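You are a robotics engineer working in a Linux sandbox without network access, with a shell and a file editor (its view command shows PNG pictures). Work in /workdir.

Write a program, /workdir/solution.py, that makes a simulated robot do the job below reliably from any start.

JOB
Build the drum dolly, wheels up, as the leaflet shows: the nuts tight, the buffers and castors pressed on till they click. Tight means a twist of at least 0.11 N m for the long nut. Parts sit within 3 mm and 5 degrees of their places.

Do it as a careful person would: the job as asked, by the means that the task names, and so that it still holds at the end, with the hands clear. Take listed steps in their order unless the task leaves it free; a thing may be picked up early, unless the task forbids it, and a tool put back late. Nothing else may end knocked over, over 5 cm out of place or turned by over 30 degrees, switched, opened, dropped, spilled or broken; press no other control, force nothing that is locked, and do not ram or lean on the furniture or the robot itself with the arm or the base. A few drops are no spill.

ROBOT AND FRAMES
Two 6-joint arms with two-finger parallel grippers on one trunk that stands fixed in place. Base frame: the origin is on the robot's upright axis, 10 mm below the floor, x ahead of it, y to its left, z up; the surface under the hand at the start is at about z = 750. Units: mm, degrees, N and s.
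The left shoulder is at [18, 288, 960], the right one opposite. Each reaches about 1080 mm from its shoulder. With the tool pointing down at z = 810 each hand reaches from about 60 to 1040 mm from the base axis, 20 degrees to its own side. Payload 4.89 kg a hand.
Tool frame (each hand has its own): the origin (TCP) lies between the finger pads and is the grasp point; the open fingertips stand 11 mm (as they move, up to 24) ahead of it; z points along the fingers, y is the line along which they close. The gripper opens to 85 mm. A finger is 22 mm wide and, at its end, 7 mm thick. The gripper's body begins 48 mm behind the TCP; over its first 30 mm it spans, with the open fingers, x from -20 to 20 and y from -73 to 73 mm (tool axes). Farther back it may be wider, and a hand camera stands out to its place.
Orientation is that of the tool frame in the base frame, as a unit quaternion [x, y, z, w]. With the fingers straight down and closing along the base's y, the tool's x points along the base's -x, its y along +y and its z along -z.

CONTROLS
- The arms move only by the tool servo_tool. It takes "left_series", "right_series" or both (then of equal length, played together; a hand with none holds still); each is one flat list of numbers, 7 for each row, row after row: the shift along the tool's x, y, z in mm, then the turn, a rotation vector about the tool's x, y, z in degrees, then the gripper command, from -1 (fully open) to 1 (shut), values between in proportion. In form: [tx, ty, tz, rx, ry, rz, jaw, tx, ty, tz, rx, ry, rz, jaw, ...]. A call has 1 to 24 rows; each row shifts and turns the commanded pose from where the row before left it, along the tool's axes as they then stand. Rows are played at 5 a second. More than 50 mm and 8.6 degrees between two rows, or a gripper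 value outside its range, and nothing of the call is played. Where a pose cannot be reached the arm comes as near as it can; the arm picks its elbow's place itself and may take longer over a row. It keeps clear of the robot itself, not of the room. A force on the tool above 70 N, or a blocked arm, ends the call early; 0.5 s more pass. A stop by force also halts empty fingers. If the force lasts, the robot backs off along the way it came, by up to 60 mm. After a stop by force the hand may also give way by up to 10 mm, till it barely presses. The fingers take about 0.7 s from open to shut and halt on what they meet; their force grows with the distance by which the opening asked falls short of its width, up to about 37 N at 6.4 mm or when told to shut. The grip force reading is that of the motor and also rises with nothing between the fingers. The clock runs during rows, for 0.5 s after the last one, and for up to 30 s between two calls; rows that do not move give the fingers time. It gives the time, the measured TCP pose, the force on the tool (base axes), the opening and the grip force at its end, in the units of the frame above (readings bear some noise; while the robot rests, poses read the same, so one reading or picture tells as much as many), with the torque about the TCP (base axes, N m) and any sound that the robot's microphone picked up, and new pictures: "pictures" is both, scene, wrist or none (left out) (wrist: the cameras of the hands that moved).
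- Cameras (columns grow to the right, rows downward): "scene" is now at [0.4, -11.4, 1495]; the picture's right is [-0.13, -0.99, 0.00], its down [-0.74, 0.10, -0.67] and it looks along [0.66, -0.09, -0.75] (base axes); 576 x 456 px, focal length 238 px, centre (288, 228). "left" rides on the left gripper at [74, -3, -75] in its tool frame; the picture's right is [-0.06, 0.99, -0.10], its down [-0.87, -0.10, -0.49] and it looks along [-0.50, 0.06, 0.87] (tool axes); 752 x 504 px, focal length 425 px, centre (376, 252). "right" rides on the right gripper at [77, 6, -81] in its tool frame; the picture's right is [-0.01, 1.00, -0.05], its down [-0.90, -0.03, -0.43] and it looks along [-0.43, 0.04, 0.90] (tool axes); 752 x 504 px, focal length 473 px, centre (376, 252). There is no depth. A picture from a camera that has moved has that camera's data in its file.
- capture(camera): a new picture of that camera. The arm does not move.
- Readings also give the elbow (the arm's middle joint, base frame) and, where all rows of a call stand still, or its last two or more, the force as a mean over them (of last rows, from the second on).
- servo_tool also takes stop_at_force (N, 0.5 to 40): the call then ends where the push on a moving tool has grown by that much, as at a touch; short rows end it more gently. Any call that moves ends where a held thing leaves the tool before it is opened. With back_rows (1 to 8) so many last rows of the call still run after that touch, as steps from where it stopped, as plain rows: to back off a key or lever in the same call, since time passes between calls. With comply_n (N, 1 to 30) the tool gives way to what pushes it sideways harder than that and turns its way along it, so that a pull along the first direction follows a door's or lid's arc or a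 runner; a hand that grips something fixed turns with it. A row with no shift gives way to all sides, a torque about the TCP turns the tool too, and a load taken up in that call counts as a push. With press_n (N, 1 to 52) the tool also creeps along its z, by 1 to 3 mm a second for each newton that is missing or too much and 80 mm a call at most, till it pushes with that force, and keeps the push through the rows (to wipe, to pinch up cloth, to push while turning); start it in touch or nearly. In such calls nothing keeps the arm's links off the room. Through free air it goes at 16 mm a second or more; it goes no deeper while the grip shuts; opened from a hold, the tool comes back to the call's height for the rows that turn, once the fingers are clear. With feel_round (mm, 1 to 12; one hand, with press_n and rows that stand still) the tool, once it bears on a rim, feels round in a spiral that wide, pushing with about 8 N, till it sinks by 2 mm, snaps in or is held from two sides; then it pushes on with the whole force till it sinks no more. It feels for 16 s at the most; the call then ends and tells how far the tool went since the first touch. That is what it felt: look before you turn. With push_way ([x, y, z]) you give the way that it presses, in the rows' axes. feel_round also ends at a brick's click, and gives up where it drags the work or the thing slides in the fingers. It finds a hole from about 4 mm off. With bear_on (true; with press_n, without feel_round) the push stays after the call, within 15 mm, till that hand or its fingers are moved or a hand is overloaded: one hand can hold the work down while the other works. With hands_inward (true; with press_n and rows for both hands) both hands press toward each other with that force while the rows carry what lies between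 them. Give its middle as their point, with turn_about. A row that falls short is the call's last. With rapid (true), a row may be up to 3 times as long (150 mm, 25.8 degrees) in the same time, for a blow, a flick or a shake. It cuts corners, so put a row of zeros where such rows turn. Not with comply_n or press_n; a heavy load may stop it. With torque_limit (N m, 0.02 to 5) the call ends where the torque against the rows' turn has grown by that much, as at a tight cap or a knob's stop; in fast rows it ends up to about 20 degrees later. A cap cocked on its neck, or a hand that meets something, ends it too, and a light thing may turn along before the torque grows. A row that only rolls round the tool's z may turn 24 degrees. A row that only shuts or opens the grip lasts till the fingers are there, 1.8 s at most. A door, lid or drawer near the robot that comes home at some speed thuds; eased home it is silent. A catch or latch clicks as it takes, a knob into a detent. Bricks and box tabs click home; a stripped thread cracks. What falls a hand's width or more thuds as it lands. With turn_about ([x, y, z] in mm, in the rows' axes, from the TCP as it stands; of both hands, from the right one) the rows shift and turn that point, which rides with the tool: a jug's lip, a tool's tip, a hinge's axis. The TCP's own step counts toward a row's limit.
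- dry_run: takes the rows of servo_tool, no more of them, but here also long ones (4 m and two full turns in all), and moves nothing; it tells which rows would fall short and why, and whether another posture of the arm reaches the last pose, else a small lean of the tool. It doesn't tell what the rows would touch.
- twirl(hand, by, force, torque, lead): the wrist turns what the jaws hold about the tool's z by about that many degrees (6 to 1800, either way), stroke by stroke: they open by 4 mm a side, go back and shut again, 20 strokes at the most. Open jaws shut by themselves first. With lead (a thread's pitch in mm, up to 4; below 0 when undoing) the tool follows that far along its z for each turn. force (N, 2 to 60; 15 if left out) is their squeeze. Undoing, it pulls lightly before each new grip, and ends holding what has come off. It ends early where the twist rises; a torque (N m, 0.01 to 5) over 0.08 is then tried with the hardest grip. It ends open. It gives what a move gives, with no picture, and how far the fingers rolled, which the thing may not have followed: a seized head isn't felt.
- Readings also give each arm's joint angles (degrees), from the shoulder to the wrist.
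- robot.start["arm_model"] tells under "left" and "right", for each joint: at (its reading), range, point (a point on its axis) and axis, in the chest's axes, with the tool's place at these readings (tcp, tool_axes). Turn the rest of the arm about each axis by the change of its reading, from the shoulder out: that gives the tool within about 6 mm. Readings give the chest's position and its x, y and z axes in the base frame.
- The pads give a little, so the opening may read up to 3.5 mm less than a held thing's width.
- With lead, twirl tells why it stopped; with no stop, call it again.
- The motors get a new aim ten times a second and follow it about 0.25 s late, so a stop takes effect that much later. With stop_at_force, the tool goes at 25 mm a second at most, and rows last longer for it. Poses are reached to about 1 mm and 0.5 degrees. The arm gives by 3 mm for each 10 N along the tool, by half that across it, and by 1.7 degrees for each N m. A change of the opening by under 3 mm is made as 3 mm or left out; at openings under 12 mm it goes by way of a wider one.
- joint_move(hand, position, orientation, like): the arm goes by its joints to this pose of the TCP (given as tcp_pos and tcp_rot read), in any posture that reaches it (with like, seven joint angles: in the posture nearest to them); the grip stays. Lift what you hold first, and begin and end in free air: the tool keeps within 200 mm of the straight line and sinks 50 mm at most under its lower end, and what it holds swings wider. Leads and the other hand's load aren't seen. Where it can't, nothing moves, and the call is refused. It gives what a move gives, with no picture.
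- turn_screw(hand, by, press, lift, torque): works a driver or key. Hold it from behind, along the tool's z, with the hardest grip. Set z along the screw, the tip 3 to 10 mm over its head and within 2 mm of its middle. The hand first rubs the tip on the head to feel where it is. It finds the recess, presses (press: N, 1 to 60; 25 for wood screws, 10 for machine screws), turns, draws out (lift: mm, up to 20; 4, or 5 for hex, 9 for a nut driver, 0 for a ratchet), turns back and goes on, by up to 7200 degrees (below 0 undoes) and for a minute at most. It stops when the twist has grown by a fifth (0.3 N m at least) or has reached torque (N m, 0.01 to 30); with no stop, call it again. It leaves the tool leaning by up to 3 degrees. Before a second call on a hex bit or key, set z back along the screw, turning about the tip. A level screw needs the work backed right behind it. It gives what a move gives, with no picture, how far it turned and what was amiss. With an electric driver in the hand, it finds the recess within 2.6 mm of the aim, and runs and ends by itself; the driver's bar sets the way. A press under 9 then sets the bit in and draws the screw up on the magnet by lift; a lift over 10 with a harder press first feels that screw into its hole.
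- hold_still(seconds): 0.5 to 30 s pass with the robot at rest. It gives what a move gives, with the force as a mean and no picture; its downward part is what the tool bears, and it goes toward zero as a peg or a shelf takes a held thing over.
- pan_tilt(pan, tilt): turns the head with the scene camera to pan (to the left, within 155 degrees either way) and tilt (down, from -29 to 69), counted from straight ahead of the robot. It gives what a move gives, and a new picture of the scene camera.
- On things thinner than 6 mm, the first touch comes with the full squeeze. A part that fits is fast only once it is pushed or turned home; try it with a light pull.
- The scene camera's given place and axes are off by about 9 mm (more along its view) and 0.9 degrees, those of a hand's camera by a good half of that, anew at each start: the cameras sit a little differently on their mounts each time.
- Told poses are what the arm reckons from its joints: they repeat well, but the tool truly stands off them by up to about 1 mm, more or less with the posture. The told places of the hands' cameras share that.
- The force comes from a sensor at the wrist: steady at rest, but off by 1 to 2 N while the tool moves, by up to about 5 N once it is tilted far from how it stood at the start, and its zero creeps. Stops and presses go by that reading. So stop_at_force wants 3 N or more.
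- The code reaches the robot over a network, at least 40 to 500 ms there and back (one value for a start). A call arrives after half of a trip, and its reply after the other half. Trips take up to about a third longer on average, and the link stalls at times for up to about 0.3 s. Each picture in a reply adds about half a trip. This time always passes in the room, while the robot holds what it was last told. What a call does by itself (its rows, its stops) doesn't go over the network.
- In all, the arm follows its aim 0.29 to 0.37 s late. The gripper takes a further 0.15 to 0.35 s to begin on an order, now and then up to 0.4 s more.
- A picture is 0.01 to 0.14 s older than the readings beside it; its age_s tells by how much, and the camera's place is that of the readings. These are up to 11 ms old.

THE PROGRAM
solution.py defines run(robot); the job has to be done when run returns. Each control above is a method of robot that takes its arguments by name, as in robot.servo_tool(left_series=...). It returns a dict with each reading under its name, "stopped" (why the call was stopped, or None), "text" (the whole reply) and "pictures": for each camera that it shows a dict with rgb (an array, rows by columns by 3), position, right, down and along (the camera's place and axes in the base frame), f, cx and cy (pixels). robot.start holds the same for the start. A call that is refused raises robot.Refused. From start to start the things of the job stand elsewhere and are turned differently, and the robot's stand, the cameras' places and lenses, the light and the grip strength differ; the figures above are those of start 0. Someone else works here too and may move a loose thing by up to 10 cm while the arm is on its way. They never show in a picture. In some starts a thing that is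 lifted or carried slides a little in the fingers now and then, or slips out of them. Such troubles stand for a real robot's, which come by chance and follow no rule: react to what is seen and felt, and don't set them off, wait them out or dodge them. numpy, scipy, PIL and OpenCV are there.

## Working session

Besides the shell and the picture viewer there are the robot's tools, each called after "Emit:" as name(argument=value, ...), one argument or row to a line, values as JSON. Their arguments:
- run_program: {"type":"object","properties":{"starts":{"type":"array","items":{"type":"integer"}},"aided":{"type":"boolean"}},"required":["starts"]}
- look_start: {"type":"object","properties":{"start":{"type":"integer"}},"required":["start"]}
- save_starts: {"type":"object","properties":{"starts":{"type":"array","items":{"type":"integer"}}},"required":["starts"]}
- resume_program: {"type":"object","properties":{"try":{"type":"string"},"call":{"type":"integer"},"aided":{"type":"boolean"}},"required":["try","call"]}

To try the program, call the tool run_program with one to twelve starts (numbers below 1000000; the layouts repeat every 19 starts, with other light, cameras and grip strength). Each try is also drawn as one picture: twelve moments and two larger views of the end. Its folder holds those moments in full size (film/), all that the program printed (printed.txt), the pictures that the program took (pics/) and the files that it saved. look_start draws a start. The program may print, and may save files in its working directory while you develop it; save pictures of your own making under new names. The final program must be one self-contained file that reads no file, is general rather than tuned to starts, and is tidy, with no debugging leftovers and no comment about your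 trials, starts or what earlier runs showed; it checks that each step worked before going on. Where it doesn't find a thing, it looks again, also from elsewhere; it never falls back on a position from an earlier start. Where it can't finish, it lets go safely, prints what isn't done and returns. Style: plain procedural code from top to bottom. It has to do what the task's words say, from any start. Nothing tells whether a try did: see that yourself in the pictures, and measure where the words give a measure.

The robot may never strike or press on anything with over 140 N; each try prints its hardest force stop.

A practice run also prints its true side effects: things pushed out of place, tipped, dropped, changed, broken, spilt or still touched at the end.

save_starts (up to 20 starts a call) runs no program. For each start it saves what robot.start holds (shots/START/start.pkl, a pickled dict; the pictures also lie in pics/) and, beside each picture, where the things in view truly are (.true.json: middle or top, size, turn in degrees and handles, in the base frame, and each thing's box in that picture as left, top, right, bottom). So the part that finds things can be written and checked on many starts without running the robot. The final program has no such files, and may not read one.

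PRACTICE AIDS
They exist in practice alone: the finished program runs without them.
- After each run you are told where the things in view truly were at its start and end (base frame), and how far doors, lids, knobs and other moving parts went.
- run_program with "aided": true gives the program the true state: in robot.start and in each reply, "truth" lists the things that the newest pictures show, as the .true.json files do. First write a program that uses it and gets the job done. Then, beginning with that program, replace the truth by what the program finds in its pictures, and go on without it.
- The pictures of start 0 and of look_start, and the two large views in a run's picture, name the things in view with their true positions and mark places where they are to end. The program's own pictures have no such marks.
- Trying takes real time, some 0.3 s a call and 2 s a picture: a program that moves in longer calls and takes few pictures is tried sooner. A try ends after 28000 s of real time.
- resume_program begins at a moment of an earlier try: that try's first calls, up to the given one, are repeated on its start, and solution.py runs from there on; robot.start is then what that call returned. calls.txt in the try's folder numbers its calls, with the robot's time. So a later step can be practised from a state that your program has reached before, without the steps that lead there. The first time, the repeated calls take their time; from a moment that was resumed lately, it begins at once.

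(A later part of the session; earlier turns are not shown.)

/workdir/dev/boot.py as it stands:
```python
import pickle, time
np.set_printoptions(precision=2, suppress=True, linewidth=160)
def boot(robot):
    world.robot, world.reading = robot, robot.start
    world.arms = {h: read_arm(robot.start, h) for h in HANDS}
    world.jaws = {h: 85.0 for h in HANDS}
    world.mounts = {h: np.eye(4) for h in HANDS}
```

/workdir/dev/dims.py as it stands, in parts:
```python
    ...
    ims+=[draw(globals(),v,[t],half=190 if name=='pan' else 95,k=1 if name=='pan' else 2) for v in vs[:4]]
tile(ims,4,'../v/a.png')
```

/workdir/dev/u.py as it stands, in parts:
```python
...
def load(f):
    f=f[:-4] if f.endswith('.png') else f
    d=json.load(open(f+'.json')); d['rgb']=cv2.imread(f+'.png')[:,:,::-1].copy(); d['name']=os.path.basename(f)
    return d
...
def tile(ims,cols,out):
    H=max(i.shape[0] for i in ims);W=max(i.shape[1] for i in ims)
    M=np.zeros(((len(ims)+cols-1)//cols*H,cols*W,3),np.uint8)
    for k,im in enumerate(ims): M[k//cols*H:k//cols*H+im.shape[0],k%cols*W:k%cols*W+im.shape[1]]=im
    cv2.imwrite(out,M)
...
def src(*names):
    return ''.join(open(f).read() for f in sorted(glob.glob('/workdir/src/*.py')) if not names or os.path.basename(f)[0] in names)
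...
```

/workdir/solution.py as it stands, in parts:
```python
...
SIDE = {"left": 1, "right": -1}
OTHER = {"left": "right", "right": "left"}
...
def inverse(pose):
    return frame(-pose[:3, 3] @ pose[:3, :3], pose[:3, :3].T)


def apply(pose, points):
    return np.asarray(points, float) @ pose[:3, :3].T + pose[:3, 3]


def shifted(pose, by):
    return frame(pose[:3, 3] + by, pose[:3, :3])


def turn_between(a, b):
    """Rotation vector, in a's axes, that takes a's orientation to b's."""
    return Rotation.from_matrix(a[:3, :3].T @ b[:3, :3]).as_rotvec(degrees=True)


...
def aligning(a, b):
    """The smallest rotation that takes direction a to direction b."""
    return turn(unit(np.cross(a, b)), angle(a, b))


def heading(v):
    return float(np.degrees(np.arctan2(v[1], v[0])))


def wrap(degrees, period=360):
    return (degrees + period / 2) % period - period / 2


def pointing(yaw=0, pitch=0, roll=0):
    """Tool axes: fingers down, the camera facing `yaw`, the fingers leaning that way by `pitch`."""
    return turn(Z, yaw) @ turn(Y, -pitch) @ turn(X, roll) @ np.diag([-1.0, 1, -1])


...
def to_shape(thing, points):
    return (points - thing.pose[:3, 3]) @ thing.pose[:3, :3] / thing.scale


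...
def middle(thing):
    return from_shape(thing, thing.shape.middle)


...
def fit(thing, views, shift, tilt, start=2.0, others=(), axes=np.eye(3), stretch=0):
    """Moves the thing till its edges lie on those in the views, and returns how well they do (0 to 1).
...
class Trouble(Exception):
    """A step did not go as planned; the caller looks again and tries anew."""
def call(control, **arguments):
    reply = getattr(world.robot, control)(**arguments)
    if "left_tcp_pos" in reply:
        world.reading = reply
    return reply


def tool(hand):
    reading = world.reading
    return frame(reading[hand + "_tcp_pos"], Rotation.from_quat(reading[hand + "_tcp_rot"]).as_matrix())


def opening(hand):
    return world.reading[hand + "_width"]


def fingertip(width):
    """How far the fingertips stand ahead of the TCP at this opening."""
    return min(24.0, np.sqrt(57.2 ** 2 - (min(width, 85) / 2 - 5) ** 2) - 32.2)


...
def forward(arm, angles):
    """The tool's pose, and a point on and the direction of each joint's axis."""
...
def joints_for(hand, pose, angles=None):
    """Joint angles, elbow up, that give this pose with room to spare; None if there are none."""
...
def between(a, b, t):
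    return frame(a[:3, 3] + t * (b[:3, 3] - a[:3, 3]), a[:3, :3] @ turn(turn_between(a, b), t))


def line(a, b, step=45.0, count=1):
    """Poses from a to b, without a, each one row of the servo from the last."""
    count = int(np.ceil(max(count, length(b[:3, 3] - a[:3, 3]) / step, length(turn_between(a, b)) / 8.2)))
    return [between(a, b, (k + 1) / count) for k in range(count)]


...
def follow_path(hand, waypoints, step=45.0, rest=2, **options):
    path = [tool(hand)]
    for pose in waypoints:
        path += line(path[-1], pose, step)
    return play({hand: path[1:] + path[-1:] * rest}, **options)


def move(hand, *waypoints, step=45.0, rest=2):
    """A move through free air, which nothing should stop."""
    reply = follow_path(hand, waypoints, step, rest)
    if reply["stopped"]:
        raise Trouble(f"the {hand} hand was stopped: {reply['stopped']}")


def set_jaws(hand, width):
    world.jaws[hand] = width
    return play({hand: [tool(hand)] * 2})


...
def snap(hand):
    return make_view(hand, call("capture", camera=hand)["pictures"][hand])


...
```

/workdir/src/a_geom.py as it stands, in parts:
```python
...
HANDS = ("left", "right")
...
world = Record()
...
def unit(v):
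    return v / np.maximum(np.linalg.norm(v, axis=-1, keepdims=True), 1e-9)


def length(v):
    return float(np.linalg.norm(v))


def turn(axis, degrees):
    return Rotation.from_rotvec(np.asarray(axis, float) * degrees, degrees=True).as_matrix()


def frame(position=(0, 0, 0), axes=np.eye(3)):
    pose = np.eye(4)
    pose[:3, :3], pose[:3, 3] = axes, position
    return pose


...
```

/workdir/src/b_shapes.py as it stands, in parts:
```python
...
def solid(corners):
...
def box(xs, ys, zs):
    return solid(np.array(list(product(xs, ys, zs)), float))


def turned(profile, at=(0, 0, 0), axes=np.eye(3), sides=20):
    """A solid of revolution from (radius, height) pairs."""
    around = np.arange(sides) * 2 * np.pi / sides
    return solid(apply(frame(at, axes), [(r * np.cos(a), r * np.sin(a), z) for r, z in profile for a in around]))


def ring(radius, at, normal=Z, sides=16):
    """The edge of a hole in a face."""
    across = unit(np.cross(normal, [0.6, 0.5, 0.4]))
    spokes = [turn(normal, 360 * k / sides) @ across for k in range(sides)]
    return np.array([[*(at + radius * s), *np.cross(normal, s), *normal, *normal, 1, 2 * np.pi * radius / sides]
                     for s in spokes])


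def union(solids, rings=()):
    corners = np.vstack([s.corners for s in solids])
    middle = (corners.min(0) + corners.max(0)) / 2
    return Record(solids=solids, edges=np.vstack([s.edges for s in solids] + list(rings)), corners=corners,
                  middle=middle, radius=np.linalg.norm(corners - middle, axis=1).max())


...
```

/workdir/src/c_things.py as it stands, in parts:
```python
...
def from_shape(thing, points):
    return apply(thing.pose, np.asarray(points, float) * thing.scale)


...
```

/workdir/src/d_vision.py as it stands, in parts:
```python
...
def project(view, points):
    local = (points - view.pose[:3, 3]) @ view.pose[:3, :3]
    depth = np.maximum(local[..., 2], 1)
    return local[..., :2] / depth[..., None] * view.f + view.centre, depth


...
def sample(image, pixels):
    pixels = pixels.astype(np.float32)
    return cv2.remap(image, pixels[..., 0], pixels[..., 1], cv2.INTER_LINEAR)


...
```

```bash
cd /workdir && mkdir -p data && for d in runs/007_start* runs/008_start*; do cp $d/survey.pkl data/s${d##*start}.pkl; done
cat >> src/g_survey.py <<'EOF'
def feature_pairs(views):
    """Rows of (view, other view, ray in the one, ray in the other) for spots that two views show."""
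    sift, spots, rows = cv2.SIFT_create(2500, contrastThreshold=0.008, enable_precise_upscale=True), [], []
    for view in views:
        keys, descriptors = sift.detectAndCompute(cv2.cvtColor(view.rgb, cv2.COLOR_RGB2GRAY), None)
        small = np.array([key.size < 12 for key in keys])
        spots.append(((np.array([key.pt for key in keys])[small] - view.centre) / view.f, descriptors[small]))
    for i, j in product(range(len(views)), repeat=2):
        if i < j and length(views[i].told[:3, 3] - views[j].told[:3, 3]) > 20:
            rows += [[i, j, *spots[i][0][best.queryIdx], 1, *spots[j][0][best.trainIdx], 1]
                     for best, second in cv2.BFMatcher().knnMatch(spots[i][1], spots[j][1], k=2)
                     if best.distance < 0.8 * second.distance]
    return np.array(rows)


def calibrate(hand, views):
    """Finds how the camera truly sits on the hand: rays to the same spot must meet. Returns the spots."""
    pairs = feature_pairs(views)

    def meet(offset):
        poses = np.array([view.told for view in views]) @ frame(offset[:3], turn(offset[3:], 1))
        first, second = poses[pairs[:, 0].astype(int)], poses[pairs[:, 1].astype(int)]
        a = np.einsum("nij,nj->ni", first[:, :3, :3], pairs[:, 2:5])
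        b = np.einsum("nij,nj->ni", second[:, :3, :3], pairs[:, 5:8])
        base, normal = second[:, :3, 3] - first[:, :3, 3], np.cross(a, b)
        depths = np.array([np.sum(np.cross(base, ray) * normal, 1) for ray in (b, a)]) / np.sum(normal ** 2, 1)
        miss = np.sum(base * unit(normal), 1) / np.hypot(*depths) * views[0].f
        return miss, depths.min(0), first[:, :3, 3] + a * depths[0][:, None]

    offset = np.zeros(6)
    miss, depth, spots = meet(offset)
    pairs = pairs[(abs(miss) < 15) & (depth > 100) & (abs(spots[:, 2] - 875) < 175)]
    for noise in (3, 1, 0.4):
        offset = least_squares(lambda x: meet(x)[0], offset, loss="cauchy", f_scale=noise).x
    world.mounts[hand] = frame(offset[:3], turn(offset[3:], 1))
    for view in views:
        view.pose = view.told @ world.mounts[hand]
    miss, _, spots = meet(offset)
    return spots[abs(miss) < 0.7]


EOF
cd dev; cat > prep.py <<'EOF'
from u import *
import sys
exec(src())
for i in map(int,sys.argv[1:]):
    V,truth,st=pickle.load(open(f'../data/s{i}.pkl','rb'))
    world.mounts={}
    sp=np.vstack([calibrate(h,[v for v in V if v.hand==h]) for h in HANDS])
    pickle.dump((V,truth,st,world.mounts,sp),open(f'../data/c{i}.pkl','wb'))
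    pan=[t for t in truth if t['name']=='dolly pan'][0]; tz=pan['foot_top_z'][0]; c=np.array(pan['centre'])
    z=sp[:,2]; L=sp[(z>tz+40)&(sp[:,0]>c[0]+170)&(abs(sp[:,1]-c[1])<190)]
    s=least_squares(lambda p:L[:,0]-p[0]-p[1]*(L[:,1]-c[1])-p[2]*(L[:,2]-tz),[c[0]+190,0,.5],loss='cauchy').x
    print(i,len(sp),'tz',tz,'%.1f'%np.median(z[abs(z-tz)<2.5]),(abs(z-tz)<2.5).sum(),(abs(z-tz-16)<2.5).sum(),'leaf',len(L),s-[c[0],0,0],'D',pan['size'][0],[(t['name'][:5],t['size'],t['foot_top_z'][0]-tz,t['tilt']) for t in truth if t['name'] in('ribbed strip','drilled block')],[(t['tilt'],t['centre'][2]-tz) for t in truth if t['name']=='swivel castor' and t['tilt']!=94])
EOF
time python3 prep.py $(seq 0 18)
```

```text
0 927 tz 750.0 749.8 193 89 leaf 287 [180.57   0.     0.49] D 274.0 [] []
1 1591 tz 739.0 738.5 798 91 leaf 193 [192.49   0.01   0.48] D 282.0 [] [(22, 31.0)]
2 853 tz 742.0 741.4 296 78 leaf 125 [188.24  -0.04   0.48] D 291.0 [] [(91, 13.0), (79, 19.0)]
3 1318 tz 741.0 740.5 494 71 leaf 302 [171.71   0.04   0.49] D 276.0 [] []
4 1513 tz 741.0 740.5 225 157 leaf 394 [166.84  -0.07   0.49] D 282.0 [] []
5 1503 tz 745.0 745.0 132 169 leaf 489 [194.71   0.05   0.49] D 276.0 [('ribbe', [222.0, 42.0, 16.0], 0.0, 0)] []
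6 1500 tz 741.0 741.2 500 160 leaf 160 [169.71   0.1    0.5 ] D 298.0 [('drill', [243.0, 53.0, 27.0], 0.0, 0), ('ribbe', [215.0, 41.0, 16.0], 0.0, 0)] []
7 1023 tz 749.0 749.4 340 66 leaf 277 [179.37   0.03   0.49] D 286.0 [('drill', [234.0, 51.0, 26.0], 0.0, 0), ('ribbe', [232.0, 44.0, 17.0], 0.0, 0)] [(92, 13.0)]
8 1098 tz 740.0 740.6 392 78 leaf 68 [204.56   0.12   0.49] D 295.0 [] []
9 1877 tz 731.0 731.1 542 90 leaf 521 [178.97   0.01   0.48] D 303.0 [] []
10 2562 tz 744.0 743.8 629 166 leaf 909 [177.56  -0.11   0.49] D 296.0 [] []
11 1471 tz 740.0 740.3 467 62 leaf 264 [173.25   0.09   0.49] D 301.0 [] [(0, 45.0)]
12 788 tz 746.0 746.6 216 48 leaf 171 [182.27   0.08   0.48] D 289.0 [] []
13 1352 tz 737.0 736.7 431 170 leaf 191 [170.32  -0.04   0.49] D 276.0 [('drill', [225.0, 49.0, 25.0], 0.0, 0), ('ribbe', [215.0, 41.0, 16.0], 0.0, 0)] []
14 808 tz 734.0 734.4 120 156 leaf 95 [179.56  -0.05   0.49] D 286.0 [] [(60, 15.0)]
15 1641 tz 739.0 739.5 644 96 leaf 342 [183.73  -0.04   0.48] D 296.0 [] []
16 1156 tz 740.0 740.6 208 148 leaf 307 [169.28  -0.1    0.49] D 290.0 [('ribbe', [247.0, 47.0, 16.0], 0.0, 0)] []
17 1679 tz 738.0 737.6 659 103 leaf 401 [165.18   0.01   0.49] D 294.0 [] []
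18 937 tz 749.0 749.0 368 97 leaf 79 [171.     0.05   0.48] D 271.0 [] [(0, 40.0)]
real	0m44.341s
user	1m10.236s
sys	0m3.343s
```

```bash
cd /workdir/dev; cat >> u.py <<'EOF'
def case(G,i):
    V,truth,st,mounts,sp=pickle.load(open(f'/workdir/data/c{i}.pkl','rb'))
    for v in V:
        v.tensor=G['edge_tensor'](v.rgb)
        for s in v.screens: s.shape=G['FINGER']
    w=G['world']; w.mounts=mounts; w.arms={h:G['read_arm'](st,h) for h in G['HANDS']}; w.reading=st
    return V,truth,sp
EOF
cat > mos.py <<'EOF'
from u import *
import sys,warnings
warnings.simplefilter('ignore')
exec(src())
ims=[]
for i in range(19):
    V,truth,sp=case(globals(),i)
    pan=[t for t in truth if t['name']=='dolly pan'][0]; tz=pan['foot_top_z'][0]; c=pan['centre']
    xs,ys=np.mgrid[c[0]+420:c[0]-240:-2.2,c[1]+530:c[1]-530:-2.2]
    P=np.dstack([xs,ys,xs*0+tz+12]); L=[]
    for v in V:
        m=np.ones(v.rgb.shape[:2],np.float32)
        for s in v.screens:
            for b in s.shape.solids: cv2.fillConvexPoly(m,cv2.convexHull(project(v,from_shape(s,b.corners))[0].astype(np.int32)),0)
        px=project(v,P)[0]; im=sample(v.rgb,px).astype('f4'); im[sample(m,px)<1]=np.nan; L.append(im)
    im=np.nan_to_num(np.nanmedian(L,0)).astype('u1')[:,:,::-1].copy(); cv2.putText(im,str(i),(5,20),0,.7,(0,255,255),2); ims.append(im)
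tile(ims,4,'../v/a.png')
EOF
python3 mos.py
```

```text
(no output)
```

View /workdir/v/a.png

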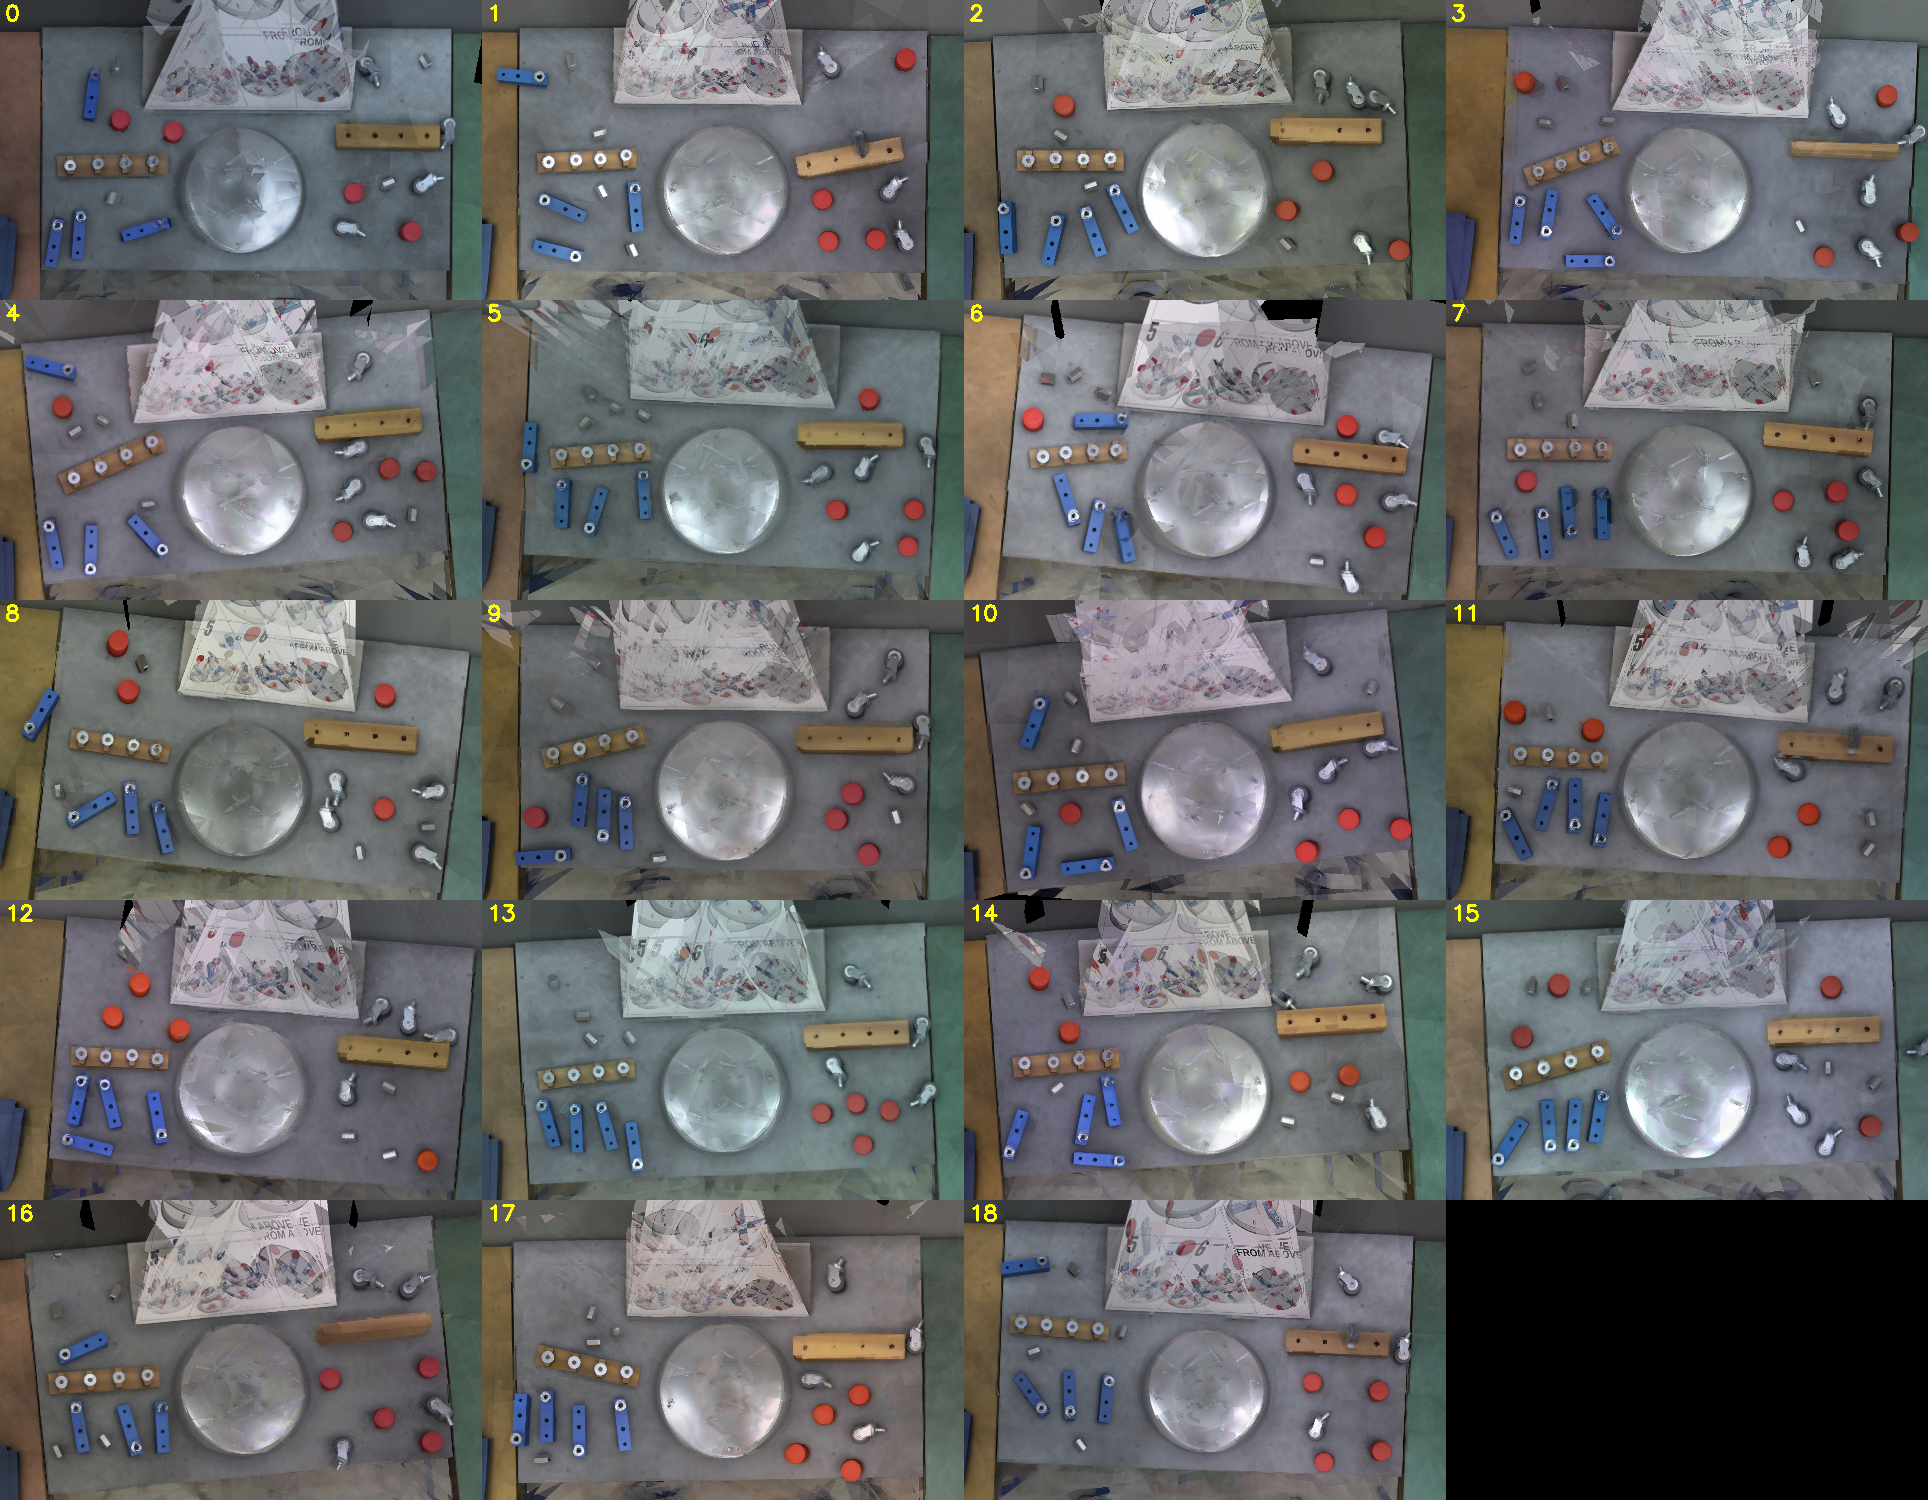

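```bash
cd /workdir/src && cat >> b_shapes.py <<'EOF'
# The kit's proportions. All its parts share one scale, which is measured on the pan.
PAN_TOP, STUD_TOP, RIM_PIN_TOP = 26.2, 60.0, 41.0
LEG_TOP, SOCKET_TOP, SOCKET_AT = 16.3, 24.0, 48.0
WASHER_TOP, NUT_HALF, BUFFER_TOP, STEM = 3.0, 14.0, 18.5, 19.6
WHEEL = np.array([11.5, 0, 33.9])


def on_pan(radius, degrees, height=0.0):
    return turn(Z, degrees) @ [radius, 0, height]


def pan_shape():
    solids = [turned([(141, 0), (141, PAN_TOP - 2), (139, PAN_TOP)], sides=72)]
    for quarter in range(0, 360, 90):
        for radius, top, bevel, at in ((3.9, STUD_TOP, 0.8, on_pan(72, quarter + 45)),
                                       (3.0, 40, 1.3, on_pan(40, quarter + 45)),
                                       (4.0, RIM_PIN_TOP, 1.5, on_pan(122.2, quarter))):
            solids.append(turned([(radius, PAN_TOP), (radius, top - bevel), (radius - bevel, top)], at, sides=12))
    return union(solids)


def leg_shape():
    """The origin is under the stud's hole; x points to the socket."""
    return union([box((-45.6, 63.6), (-12.8, 12.8), (0, LEG_TOP)),
                  turned([(11.7, LEG_TOP), (11.7, SOCKET_TOP)], (SOCKET_AT, 0, 0))],
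                 [ring(3.6, [-32, 0, LEG_TOP]), ring(4.6, [0, 0, LEG_TOP]), ring(5.4, [SOCKET_AT, 0, SOCKET_TOP]),
                  ring(3.6, [-32, 0, 0], -Z), ring(4.6, [0, 0, 0], -Z)])


def nut_shape():
    """The origin is its middle; only the lower end is open."""
    return union([turned([(9.8, 0.8 - NUT_HALF), (9.8, NUT_HALF - 0.8)], sides=6)], [ring(4.2, -NUT_HALF * Z, -Z)])


def castor_shape():
    """The origin is under the collar, on the stem's axis; the wheel trails toward x."""
    plate = [(-11.8, 9), (11.8, 9), (19, 30.9), (15.2, 39.9), (10.5, 40.9), (4.2, 38.7)]
    tyre = [(radius, side * half) for radius, half in ((16.7, 8.7), (19.1, 7.7), (20.1, 5.3)) for side in (-1, 1)]
    solids = [turned([(3, -STEM), (4.4, 2 - STEM), (5, 4 - STEM), (5, 0)], sides=12),
              turned([(12, 0), (14, 2), (14, 6.5), (12.5, 9)]), turned(tyre, WHEEL, turn(X, 90), 28)]
    rings = []
    for side in (-1, 1):
        solids.append(solid(np.array([(x, side * y, z) for x, z in plate for y in (10.2, 11.7)])))
        rings += [ring(12.5, WHEEL + side * 9 * Y, side * Y, 24), ring(3.9, WHEEL + side * 12 * Y, side * Y, 10)]
    return union(solids, rings)


SHAPES = {
    "pan": pan_shape(), "leg": leg_shape(), "nut": nut_shape(), "castor": castor_shape(),
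    "washer": union([turned([(13.1, 0), (13.1, WASHER_TOP)])], [ring(4.7, WASHER_TOP * Z)]),
    "buffer": union([turned([(21.8, 0), (21.6, BUFFER_TOP)], sides=32)], [ring(4.5, 0 * Z, -Z)]),
}


def new_part(kind, pose):
    return Record(kind=kind, shape=SHAPES[kind], pose=pose, scale=world.scale)


EOF
cat > f_plan.py <<'EOF'
# ---------------------------------------------------------------- keeping clear

@lru_cache
def hand_balls(width):
    """Balls (x, y, z, radius) in the tool's frame that cover the hand at this opening."""
    tip, half = fingertip(width), width / 2
    finger = [(x, half + y, tip - back, 0) for back, thick in ((0, 7), (5, 10), (10, 13), (18, 14), (26, 14), (34, 14))
              for x in (-11, -5.5, 0, 5.5, 11) for y in (0, thick)]
    finger += [(x, half + 8, tip - 46, 9) for x in (-11, 0, 11)]
    finger += [(0, half + 23, tip - 50, 12), (0, half / 2 + 42, -52, 15), (0, 60, -74, 16), (0, 16, -68, 22)]
    body = [(0, 0, z, 42) for z in (-120, -150, -180, -210, -242, -272)]
    body += [(-40, 0, -103, 27), (82, 0, -98, 26), (55, 0, -115, 12)]
    return np.vstack([finger, np.array(finger) * [1, -1, 1, 1], body])


def gap_to(points, radii, things):
    """The smallest distance from the balls to the things, erring on the small side; 50 at most."""
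    gap = 50.0
    for thing in things:
        local = to_shape(thing, points)
        for body in [thing.shape, *thing.shape.solids]:
            near = (np.linalg.norm(local - body.middle, axis=1) - body.radius) * thing.scale - radii < gap
            if body is thing.shape:
                if not near.any():
                    break
            elif near.any():
                heights = (local[near] @ body.planes[:, :3].T + body.planes[:, 3]).max(1)
                gap = min(gap, np.min(heights * thing.scale - radii[near]))
    return gap


def obstacles(*but):
    return [thing for thing in world.fixtures + [world.pan] + world.parts if not any(thing is b for b in but)]


def hand_gap(pose, width, things):
    """The hand's distance from the things and the bench; its bulky parts get a margin."""
    balls = hand_balls(round(width))
    points, radii = apply(pose, balls[:, :3]), balls[:, 3] * 1.15
    return min(gap_to(points, radii, things), np.min(points[:, 2] - radii) - world.table + 3)


def arm_gap(hand, angles, things):
    joints = forward(world.arms[hand], angles)[1]
    points = np.array([joints[5], joints[4], *np.linspace(joints[4], joints[3], 6)[1:]])
    radii = np.full(len(points), 72.0)
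    return min(gap_to(points, radii, things), np.min(points[:, 2] - radii) - world.table)


def room_at(hand, pose, width, things):
    """How much room the hand and arm have at this pose; negative if it is out of reach."""
    gap = hand_gap(pose, width, things)
    if gap < 0:
        return gap
    angles = joints_for(hand, pose)
    return gap if angles is not None and arm_gap(hand, angles, things) > 0 else -50.0


def route(hand, goal, height, drawn_in):
    """Up, across at this height and down, the upper corners drawn toward the shoulder; None if not clear."""
    arm, start = world.arms[hand], tool(hand)
    angles, final = np.array(world.reading[hand + "_joint angles"]), joints_for(hand, goal)
    if final is None:
        return None
    corners = []
    for pose in (start, goal):
        outward = (pose[:3, 3] - arm.points[0]) * [1, 1, 0]
        back = np.clip(length(outward) - 600, 0, drawn_in)
        corners.append(shifted(pose, max(0, height - pose[2, 3]) * Z - back * unit(outward)))
    count = int(np.ceil(max(length(corners[1][:3, 3] - corners[0][:3, 3]) / 44, np.abs(final - angles).max() / 7, 1)))
    across = [frame(between(*corners, t)[:3, 3], forward(arm, angles + t * (final - angles))[0][:3, :3])
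              for t in np.arange(1, count) / count]
    path = [start]
    for pose in [corners[0], *across, corners[1], goal]:
        if not np.allclose(pose, path[-1]):
            path += line(path[-1], pose)
    load = world.loads[hand]
    things = obstacles(load.part if load else None)
    width = opening(hand)

    def room(pose):
        gap = hand_gap(pose, width, things)
        if load:
            points = apply(pose @ load.grip, load.part.shape.corners * world.scale)
            gap = min(gap, gap_to(points, np.zeros(len(points)), things), points[:, 2].min() - world.table)
        return gap

    ends = [(pose[:3, 3], room(pose)) for pose in (start, goal)]
    for before, pose in zip(path, path[1:]):
        angles = joints_for(hand, pose, angles)
        if angles is None or arm_gap(hand, angles, things) < -8:
            return None
        for probe in (between(before, pose, 0.5), pose):
            if room(probe) < min(15, *(gap - 2 + 0.1 * length(probe[:2, 3] - at[:2]) for at, gap in ends)):
                return None
    return path[1:] or [goal]


def find_route(hand, goal):
    for height, drawn_in in ((0, 0), (120, 0), (170, 0), (120, 60), (170, 120), (230, 200), (320, 300)):
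        path = route(hand, goal, world.table + height, drawn_in)
        if path:
            return path
    return None


def rest_pose(hand):
    return frame((430, SIDE[hand] * 480, world.table + 260), pointing())


def travel(hand, goal):
    """Takes the hand to the goal by a clear way, once the other hand is out of it."""
    other = OTHER[hand]
    for mover, pose in ((other, rest_pose(other)), (hand, goal)):
        if mover == hand or length(tool(mover)[:3, 3] - pose[:3, 3]) > 30:
            path = find_route(mover, pose)
            if not path:
                raise Trouble(f"no clear way for the {mover} hand")
            move(mover, *path, rest=2)
    if length(tool(hand)[:3, 3] - goal[:3, 3]) > 8 or length(turn_between(tool(hand), goal)) > 3:
        raise Trouble(f"the {hand} hand fell short of its goal")


def viewpoint(hand, target, axes, distance):
    """The tool's pose, with these axes, that has the target in the clear middle of the picture."""
    camera = world.cameras[hand]
    return frame(target - axes @ apply(camera, [0, -0.08 * distance, distance]), axes)


EOF
cat >> ../dev/boot.py <<'EOF'
    world.loads = {h: None for h in HANDS}
    world.fixtures=[]; world.parts=[]
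class Spy:
    """logs calls and gathers truth"""
    def __init__(s,robot): s.r=robot; s.start=robot.start; s.Refused=robot.Refused; s.n=0; s.truth=robot.start.get('truth',[])
    def __getattr__(s,name):
        def f(**k):
            r=getattr(s.r,name)(**k); s.n+=1
            if r.get('truth'): s.truth=r['truth']
            extra={a:b for a,b in r.items() if not a.startswith(('left_','right_','chest','head','left joints','right joints')) and a not in('text','pictures','truth','t') and b}
            if extra: print('   [%d %s t=%s]'%(s.n,name,r.get('t')),extra)
            return r
        return f
def state(h,tag=''):
    r=world.reading; print('#%d'%world.robot.n,tag,tool(h)[:3,3],'F',r[h+'_force'],'M',r[h+'_ft_torque'],'w',r[h+'_width'],r[h+'_grip_force'],'t',r['t'])
def tr(name,near):
    T=[t for t in world.robot.truth if name in t['name']]
    if T:
        t=min(T,key=lambda t:length(np.array(t['centre'])-near)); print('   truth',name,t['centre'],t['yaw'],t['tilt'],t['foot_top_z'])
EOF
cd ..; cat > dev/exp1.py <<'EOF'
CAL1={'left':[-3.23,3.14,-0.22,0.06,0.44,0.46],'right':[3.84,3.87,1.16,0.02,0.24,0.23]}
def setup(robot):
    boot(Spy(robot))
    world.mounts={h:frame(c[:3],turn(c[3:],1)) for h,c in CAL1.items()}
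    world.cameras={h:inverse(tool(h))@snap(h).pose for h in HANDS}
    world.table=738.7; world.scale=1.0
    world.pan=new_part('pan',frame([638.3,-21.9,738.7],turn(Z,-2.2)))
    world.jaws={h:(opening(h) if world.reading[h+'_grip_force']<5 else 0) for h in HANDS}
def look(h,t,d=170,yaws=((0,-15),(40,15))):
    V=[]
    for yaw,p in yaws:
        travel(h,viewpoint(h,middle(t),pointing(yaw,p),d)); V.append(snap(h))
    s=fit(t,V,(5,5,.7),(0,0,5) if t.kind!='castor' else 5,others=obstacles(t)); print(t.kind,'%.2f'%s,t.pose[:3,3],heading(t.pose[:3,0])); return V
def exact(h,g):
    for i in range(3):
        if length(tool(h)[:2,3]-g[:2,3])<0.4: break
        move(h,g)
    print('exact',tool(h)[:3,3]-g[:3,3])
def pick(h,t,g,w):
    travel(h,shifted(g,40*Z)); set_jaws(h,w); move(h,g,step=15); set_jaws(h,0); state(h,'grip')
    grip=inverse(tool(h))@t.pose
    move(h,shifted(tool(h),50*Z),step=20); state(h,'lift'); t.pose=tool(h)@grip
    s=fit(t,[snap(h)],(2,1,1),(1,3,1) if t.kind!='nut' else (10,3,10),axes=tool(h)[:3,:3]); g2=inverse(tool(h))@t.pose
    print('in hand %.2f'%s,grip[:3,3],g2[:3,3],turn_between(grip,g2)); tr(t.kind,middle(t)); print(middle(t))
    world.loads[h]=Record(part=t,grip=g2); return g2
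def lower(h,d,f=6,step=5):
    r=follow_path(h,[shifted(tool(h),-d*Z)],step=step,rest=0,stop_at_force=f); state(h,'lower'); return r
def release(h,w,up=50):
    set_jaws(h,w); world.loads[h]=None; move(h,shifted(tool(h),up*Z),step=20)
EOF
cat src/*.py dev/boot.py dev/exp1.py - > solution.py <<'EOF'
def run(robot):
    setup(robot); h='left'
    look(h,world.pan,230,((0,-15),(-60,15)))
    seat=world.pan.pose@frame(on_pan(72,135,PAN_TOP),turn(Z,135))
    leg=new_part('leg',frame([598,325.3,739],turn(Z,66))); look(h,leg)
    grip=pick(h,leg,leg.pose@frame([10,0,3+24],pointing(0)),42)
    g=shifted(seat,40*Z)@inverse(grip); travel(h,g); exact(h,g); snap(h)
    lower(h,42); print('bottom',(tool(h)@grip)[2,3]-world.table); release(h,42); snap(h); tr('leg',seat[:3,3]); leg.pose=seat; print(middle(leg))
    w=new_part('washer',frame([707.5,250.5,756.5])); set_jaws(h,85); look(h,w)
    grip=pick(h,w,frame(w.pose[:3,3]+Z*(24-3),pointing(5)),40)
    g=frame(seat[:3,3]+40*Z,pointing(-45)@grip[:3,:3])@inverse(grip); travel(h,g); exact(h,g); snap(h)
    lower(h,25,4); print('bottom',(tool(h)@grip)[2,3]-world.table); release(h,40); snap(h); tr('washer',seat[:3,3])
    print('CALL',world.robot.n)
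    n=new_part('nut',frame([508.4,177.3,747.5],turn(Z,114)@turn(X,90))); set_jaws(h,85); look(h,n)
    u=-n.pose[:3,2]; R=pointing(heading(u)+180,-45)
    corner=middle(n)-u*4.5-7*Z; tipc=corner+11*unit(u+Z)
    grip=pick(h,n,frame(tipc-24*R[:,2],R),34)
    R2=pointing(20,45); Rn=R2@grip[:3,:3]; Rn=aligning(Rn[:,2],Z)@Rn
    g=frame([520,200,world.table+14+10],Rn)@inverse(grip); travel(h,shifted(g,40*Z)); move(h,g); snap(h); tr('nut',g[:3,3])
    lower(h,13,4,3); release(h,34); snap(h); tr('nut',g[:3,3])
    n.pose=frame([520,200,world.table+14],Rn); set_jaws(h,85); look(h,n)
    yaw=wrap(heading(n.pose[:3,0]),60)
    grip=pick(h,n,frame(middle(n)+Z*(24-8),pointing(yaw)),32)
    top=seat[:3,3]+Z*(STUD_TOP-PAN_TOP)
    g=frame(top+Z*(14+5),pointing(0)@grip[:3,:3])@inverse(grip); travel(h,g); exact(h,g); snap(h)
    lower(h,12,5,3); print('nut bottom over stud top',(tool(h)@grip)[2,3]-14-top[2]); snap(h); tr('nut',top)
    print('CALL',world.robot.n)
    for k in range(5):
        t=time.time(); r=call('twirl',hand=h,by=1800,lead=1.25,torque=0.2); state(h,'twirl %.0f s'%(time.time()-t)); snap(h); tr('nut',top); tr('pan',top)
        if r['stopped']: break
    release(h,40); snap(h)
EOF
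```

```text
(no output)
```

Emit:
run_program(
  starts=[1],
  aided=true,
)

```text
start 1: the program ran to its end; ended at 277 s after 89 calls; force stops 0; side effects: none; picture: runs/009_start1/film.png
truly, at the start (base frame, mm): dolly pan middle [638.0, -22.0, 769.0], turned -92.0 degrees; dolly leg middle [603.0, 172.0, 751.0], turned 5.0 degrees; thick washer middle [701.0, 361.0, 758.0], turned -87.0 degrees; dolly leg middle [601.0, 333.0, 751.0], turned 66.0 degrees; thick washer middle [705.0, 302.0, 758.0], turned 76.0 degrees; dolly leg middle [888.0, 420.0, 751.0], turned -96.0 degrees; thick washer middle [707.0, 250.0, 758.0], turned -82.0 degrees; dolly leg middle [505.0, 341.0, 751.0], turned -104.0 degrees; thick washer middle [715.0, 194.0, 758.0], turned 89.0 degrees; long nut middle [925.0, 311.0, 747.0], turned -169.0 degrees; swivel castor middle [924.0, -253.0, 752.0], turned -79.0 degrees; round buffer middle [528.0, -253.0, 749.0], turned 174.0 degrees; long nut middle [508.0, 177.0, 747.0], turned 24.0 degrees; swivel castor middle [645.0, -398.0, 752.0], turned -154.0 degrees; round buffer middle [929.0, -423.0, 749.0], turned 159.0 degrees; long nut middle [637.0, 244.0, 747.0], turned 28.0 degrees
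truly, at the end (base frame, mm): dolly pan middle [638.0, -22.0, 769.0], turned -92.0 degrees; dolly leg middle [603.0, 172.0, 751.0], turned 5.0 degrees; dolly leg middle [582.0, 36.0, 779.0], turned 134.0 degrees; dolly leg middle [888.0, 420.0, 751.0], turned -96.0 degrees; thick washer middle [589.0, 31.0, 784.0], turned -132.0 degrees; dolly leg middle [505.0, 341.0, 751.0], turned -104.0 degrees; swivel castor middle [924.0, -253.0, 752.0], turned -79.0 degrees; round buffer middle [528.0, -253.0, 749.0], turned 174.0 degrees; long nut middle [589.0, 30.0, 800.0], turned -54.0 degrees; swivel castor middle [645.0, -398.0, 752.0], turned -154.0 degrees; round buffer middle [929.0, -423.0, 749.0], turned 159.0 degrees; long nut middle [637.0, 244.0, 747.0], turned 28.0 degrees; swivel castor middle [539.0, -420.0, 752.0], turned -86.0 degrees; round buffer middle [619.0, -240.0, 749.0], turned -105.0 degrees; long nut middle [764.0, 250.0, 747.0], turned -76.0 degrees; swivel castor middle [744.0, -321.0, 770.0], turned -170.0 degrees
7.0, 797.0] 113.0 90 [789.0, 806.0]
[509.5  177.29 798.19]
   truth nut [520.0, 201.0, 761.0] -161.0 2 [746.0, 775.0]
   [59 servo_tool t=95.0] {'stopped': "stopped in row 5 (left hand): the force on the tool changed by as much as was asked; the commanded pose now lies on the row's line, as far along as the tool got", 'stopped in row 5 (left hand)': "the force on the tool changed by as much as was asked; the commanded pose now lies on the row's line, as far along as the tool got"}
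#59 lower [505.  195.4 767.8] F [1.0, -0.7, -1.1] M [0.08, 0.03, 0.11] w 19.5 36.6 t 95.0
   truth nut [521.0, 201.0, 753.0] -161.0 0 [739.0, 767.0]
nut 0.68 [521.78 201.2  752.37] 109.60892820306032
#71 grip [521.7 200.9 768.4] F [-0.7, -0.6, 0.3] M [0.1, -0.09, 0.01] w 16.9 36.5 t 114.9
#72 lift [522.1 200.9 818.7] F [0.0, 0.0, -1.3] M [0.0, -0.01, -0.02] w 16.9 36.8 t 116.7
in hand 0.60 [ 0.03  0.28 16.03] [ 0.38 -0.26 15.5 ] [-0.74  0.24 -0.66]
   truth nut [521.0, 201.0, 803.0] -161.0 0 [789.0, 817.0]
[521.64 200.72 803.2 ]
exact [-0.69 -0.31  0.46]
   [79 servo_tool t=125.3] {'stopped': "stopped in row 4 (left hand): the force on the tool changed by as much as was asked; the commanded pose now lies on the row's line, as far along as the tool got", 'stopped in row 4 (left hand)': "the force on the tool changed by as much as was asked; the commanded pose now lies on the row's line, as far along as the tool got"}
#79 lower [590.2  30.8 822.7] F [-0.5, 0.4, 0.0] M [-0.02, -0.1, 0.01] w 16.9 36.3 t 125.3
nut bottom over stud top -5.6372207774956
   truth nut [589.0, 30.0, 807.0] -150.0 0 [793.0, 821.0]
CALL 80
   [81 twirl t=188.9] {'fingers rolled': 1080.0, 'strokes': 7}
#81 twirl 59 s [590.2  31.1 818.8] F [-0.1, -0.3, 0.2] M [0.06, 0.0, -0.01] w 26.5 0.0 t 188.9
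   truth nut [589.0, 31.0, 803.0] -150.0 0 [789.0, 817.0]
   truth pan [638.0, -22.0, 769.0] -92.0 0 [739.0, 799.0]
   [83 twirl t=250.5] {'fingers rolled': 900.0, 'strokes': 6}
#83 twirl 61 s [589.8  30.8 815.9] F [-0.3, -0.5, 0.1] M [0.07, -0.03, 0.0] w 26.5 0.1 t 250.5
   truth nut [589.0, 30.0, 800.0] 30.0 0 [786.0, 814.0]
   truth pan [638.0, -22.0, 769.0] -92.0 0 [739.0, 799.0]
   [85 twirl t=273.7] {'stopped': 'the twist at the wrist rose to the torque asked for', 'fingers rolled': 67.0, 'strokes': 3}
#85 twirl 21 s [589.6  30.6 815.8] F [-0.2, -0.4, -0.4] M [0.05, -0.03, -0.01] w 26.5 0.0 t 273.7
   truth nut [589.0, 30.0, 800.0] -54.0 0 [786.0, 814.0]
   truth pan [638.0, -22.0, 769.0] -92.0 0 [739.0, 799.0]
```

```bash
cd /workdir && head -c 3500 runs/009_start1/printed.txt
```

```text
pan 0.58 [639.52 -22.19 738.84] -2.0962078779102216
leg 0.79 [598.52 325.49 738.68] 66.4481035388996
#15 grip [602.9 334.8 765.8] F [-0.2, 0.2, -0.2] M [-0.02, -0.06, -0.02] w 26.0 36.3 t 23.5
#16 lift [602.2 334.6 815.9] F [-0.1, -0.2, -2.0] M [0.05, 0.0, 0.01] w 26.0 36.8 t 25.2
in hand 0.89 [10.17  0.26 27.17] [ 9.95 -0.52 26.43] [-0.14  0.12 -0.01]
   truth leg [602.0, 333.0, 801.0] 66.0 0 [788.0, 813.0]
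[602.2  333.46 801.5 ]
exact [ 0.62  0.8  -0.24]
   [23 servo_tool t=36.2] {'stopped': "stopped in row 8 (left hand): the force on the tool changed by as much as was asked; the commanded pose now lies on the row's line, as far along as the tool got", 'stopped in row 8 (left hand)': "the force on the tool changed by as much as was asked; the commanded pose now lies on the row's line, as far along as the tool got"}
#23 lower [583.6  38.5 804.9] F [0.1, 0.3, -2.6] M [-0.02, 0.02, -0.01] w 26.0 36.8 t 36.2
bottom 39.81693491444946
   truth leg [583.0, 37.0, 779.0] 134.0 0 [767.0, 791.0]
[584.38  37.14 777.04]
washer 0.84 [707.75 250.61 757.58] 0.4927703402562989
#36 grip [707.2 250.9 778.8] F [-0.4, 0.0, -0.3] M [0.02, -0.06, 0.01] w 26.0 36.6 t 58.4
#37 lift [707.1 251.2 828.4] F [-0.1, -0.1, -0.2] M [0.02, -0.03, -0.03] w 26.0 36.9 t 60.2
in hand 0.69 [-0.39 -0.37 21.23] [-0.52 -0.3  20.89] [-0.01 -0.47 -0.02]
   truth washer [707.0, 251.0, 808.0] -82.0 0 [807.0, 810.0]
[707.75 251.   809.01]
exact [-0.15  0.17  1.37]
   [41 servo_tool t=65.9] {'stopped': "stopped in row 4 (left hand): the force on the tool changed by as much as was asked; the commanded pose now lies on the row's line, as far along as the tool got", 'stopped in row 4 (left hand)': "the force on the tool changed by as much as was asked; the commanded pose now lies on the row's line, as far along as the tool got"}
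#41 lower [590.7  31.4 819.1] F [0.3, -0.2, -0.5] M [0.03, 0.03, -0.03] w 26.0 36.6 t 65.9
bottom 59.51138217898176
   truth washer [590.0, 31.0, 784.0] -132.0 0 [783.0, 786.0]
CALL 44
nut 0.83 [508.55 177.07 747.48] 114.4025479663956
#53 grip [520.7 182.8 765.1] F [-0.3, -0.7, 0.3] M [0.09, -0.12, -0.01] w 19.5 36.8 t 85.2
#54 lift [520.8 182.8 815.1] F [-0.8, -0.4, -0.4] M [0.05, -0.15, -0.01] w 19.5 36.5 t 87.0
in hand 0.83 [-2.91 -0.15 21.96] [-3.03 -0.3  20.85] [-2.49  0.47 -0.33]
   truth nut [508.0, 177.0, 797.0] 113.0 90 [789.0, 806.0]
[509.5  177.29 798.19]
   truth nut [520.0, 201.0, 761.0] -161.0 2 [746.0, 775.0]
   [59 servo_tool t=95.0] {'stopped': "stopped in row 5 (left hand): the force on the tool changed by as much as was asked; the commanded pose now lies on the row's line, as far along as the tool got", 'stopped in row 5 (left hand)': "the force on the tool changed by as much as was asked; the commanded pose now lies on the row's line, as far along as the tool got"}
#59 lower [505.  195.4 767.8] F [1.0, -0.7, -1.1] M [0.08, 0.03, 0.11] w 19.5 36.6 t 95.0
   truth nut [521.0, 201.0, 753.0] -161.0 0 [739.0, 767.0]
nut 0.68 [521.78 201.2  752.37] 109.60892820306032
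#71 grip [521.7 200.9 768.4] F [-0.7, -0.6, 0.3] M [0.1, -0.09, 0.01] w 16.9 36.5 t 114.9
#72 lift [522.1 200.9 818.7] F [0.0, 0.0, -1.3] M [0.0, -0.01, -0.02] w 16.9 36.8 t 116.7
in hand 0.60 [ 0.03  0.28 16.03] [ 0.38 -0.26 15.5 ] [-0.74  0.24 -0.66]
   truth nut [521.0, 201.0, 803.0] -161.0 0 [789.0, 817.0]
[521.64 200.72 803.2 ]
exact [-0.69 -0.31  0.46]
   [79 servo_tool t=125.3] {'stopped': "stopped in row 4 (left hand): the force on the tool changed by as much as was asked; th
```

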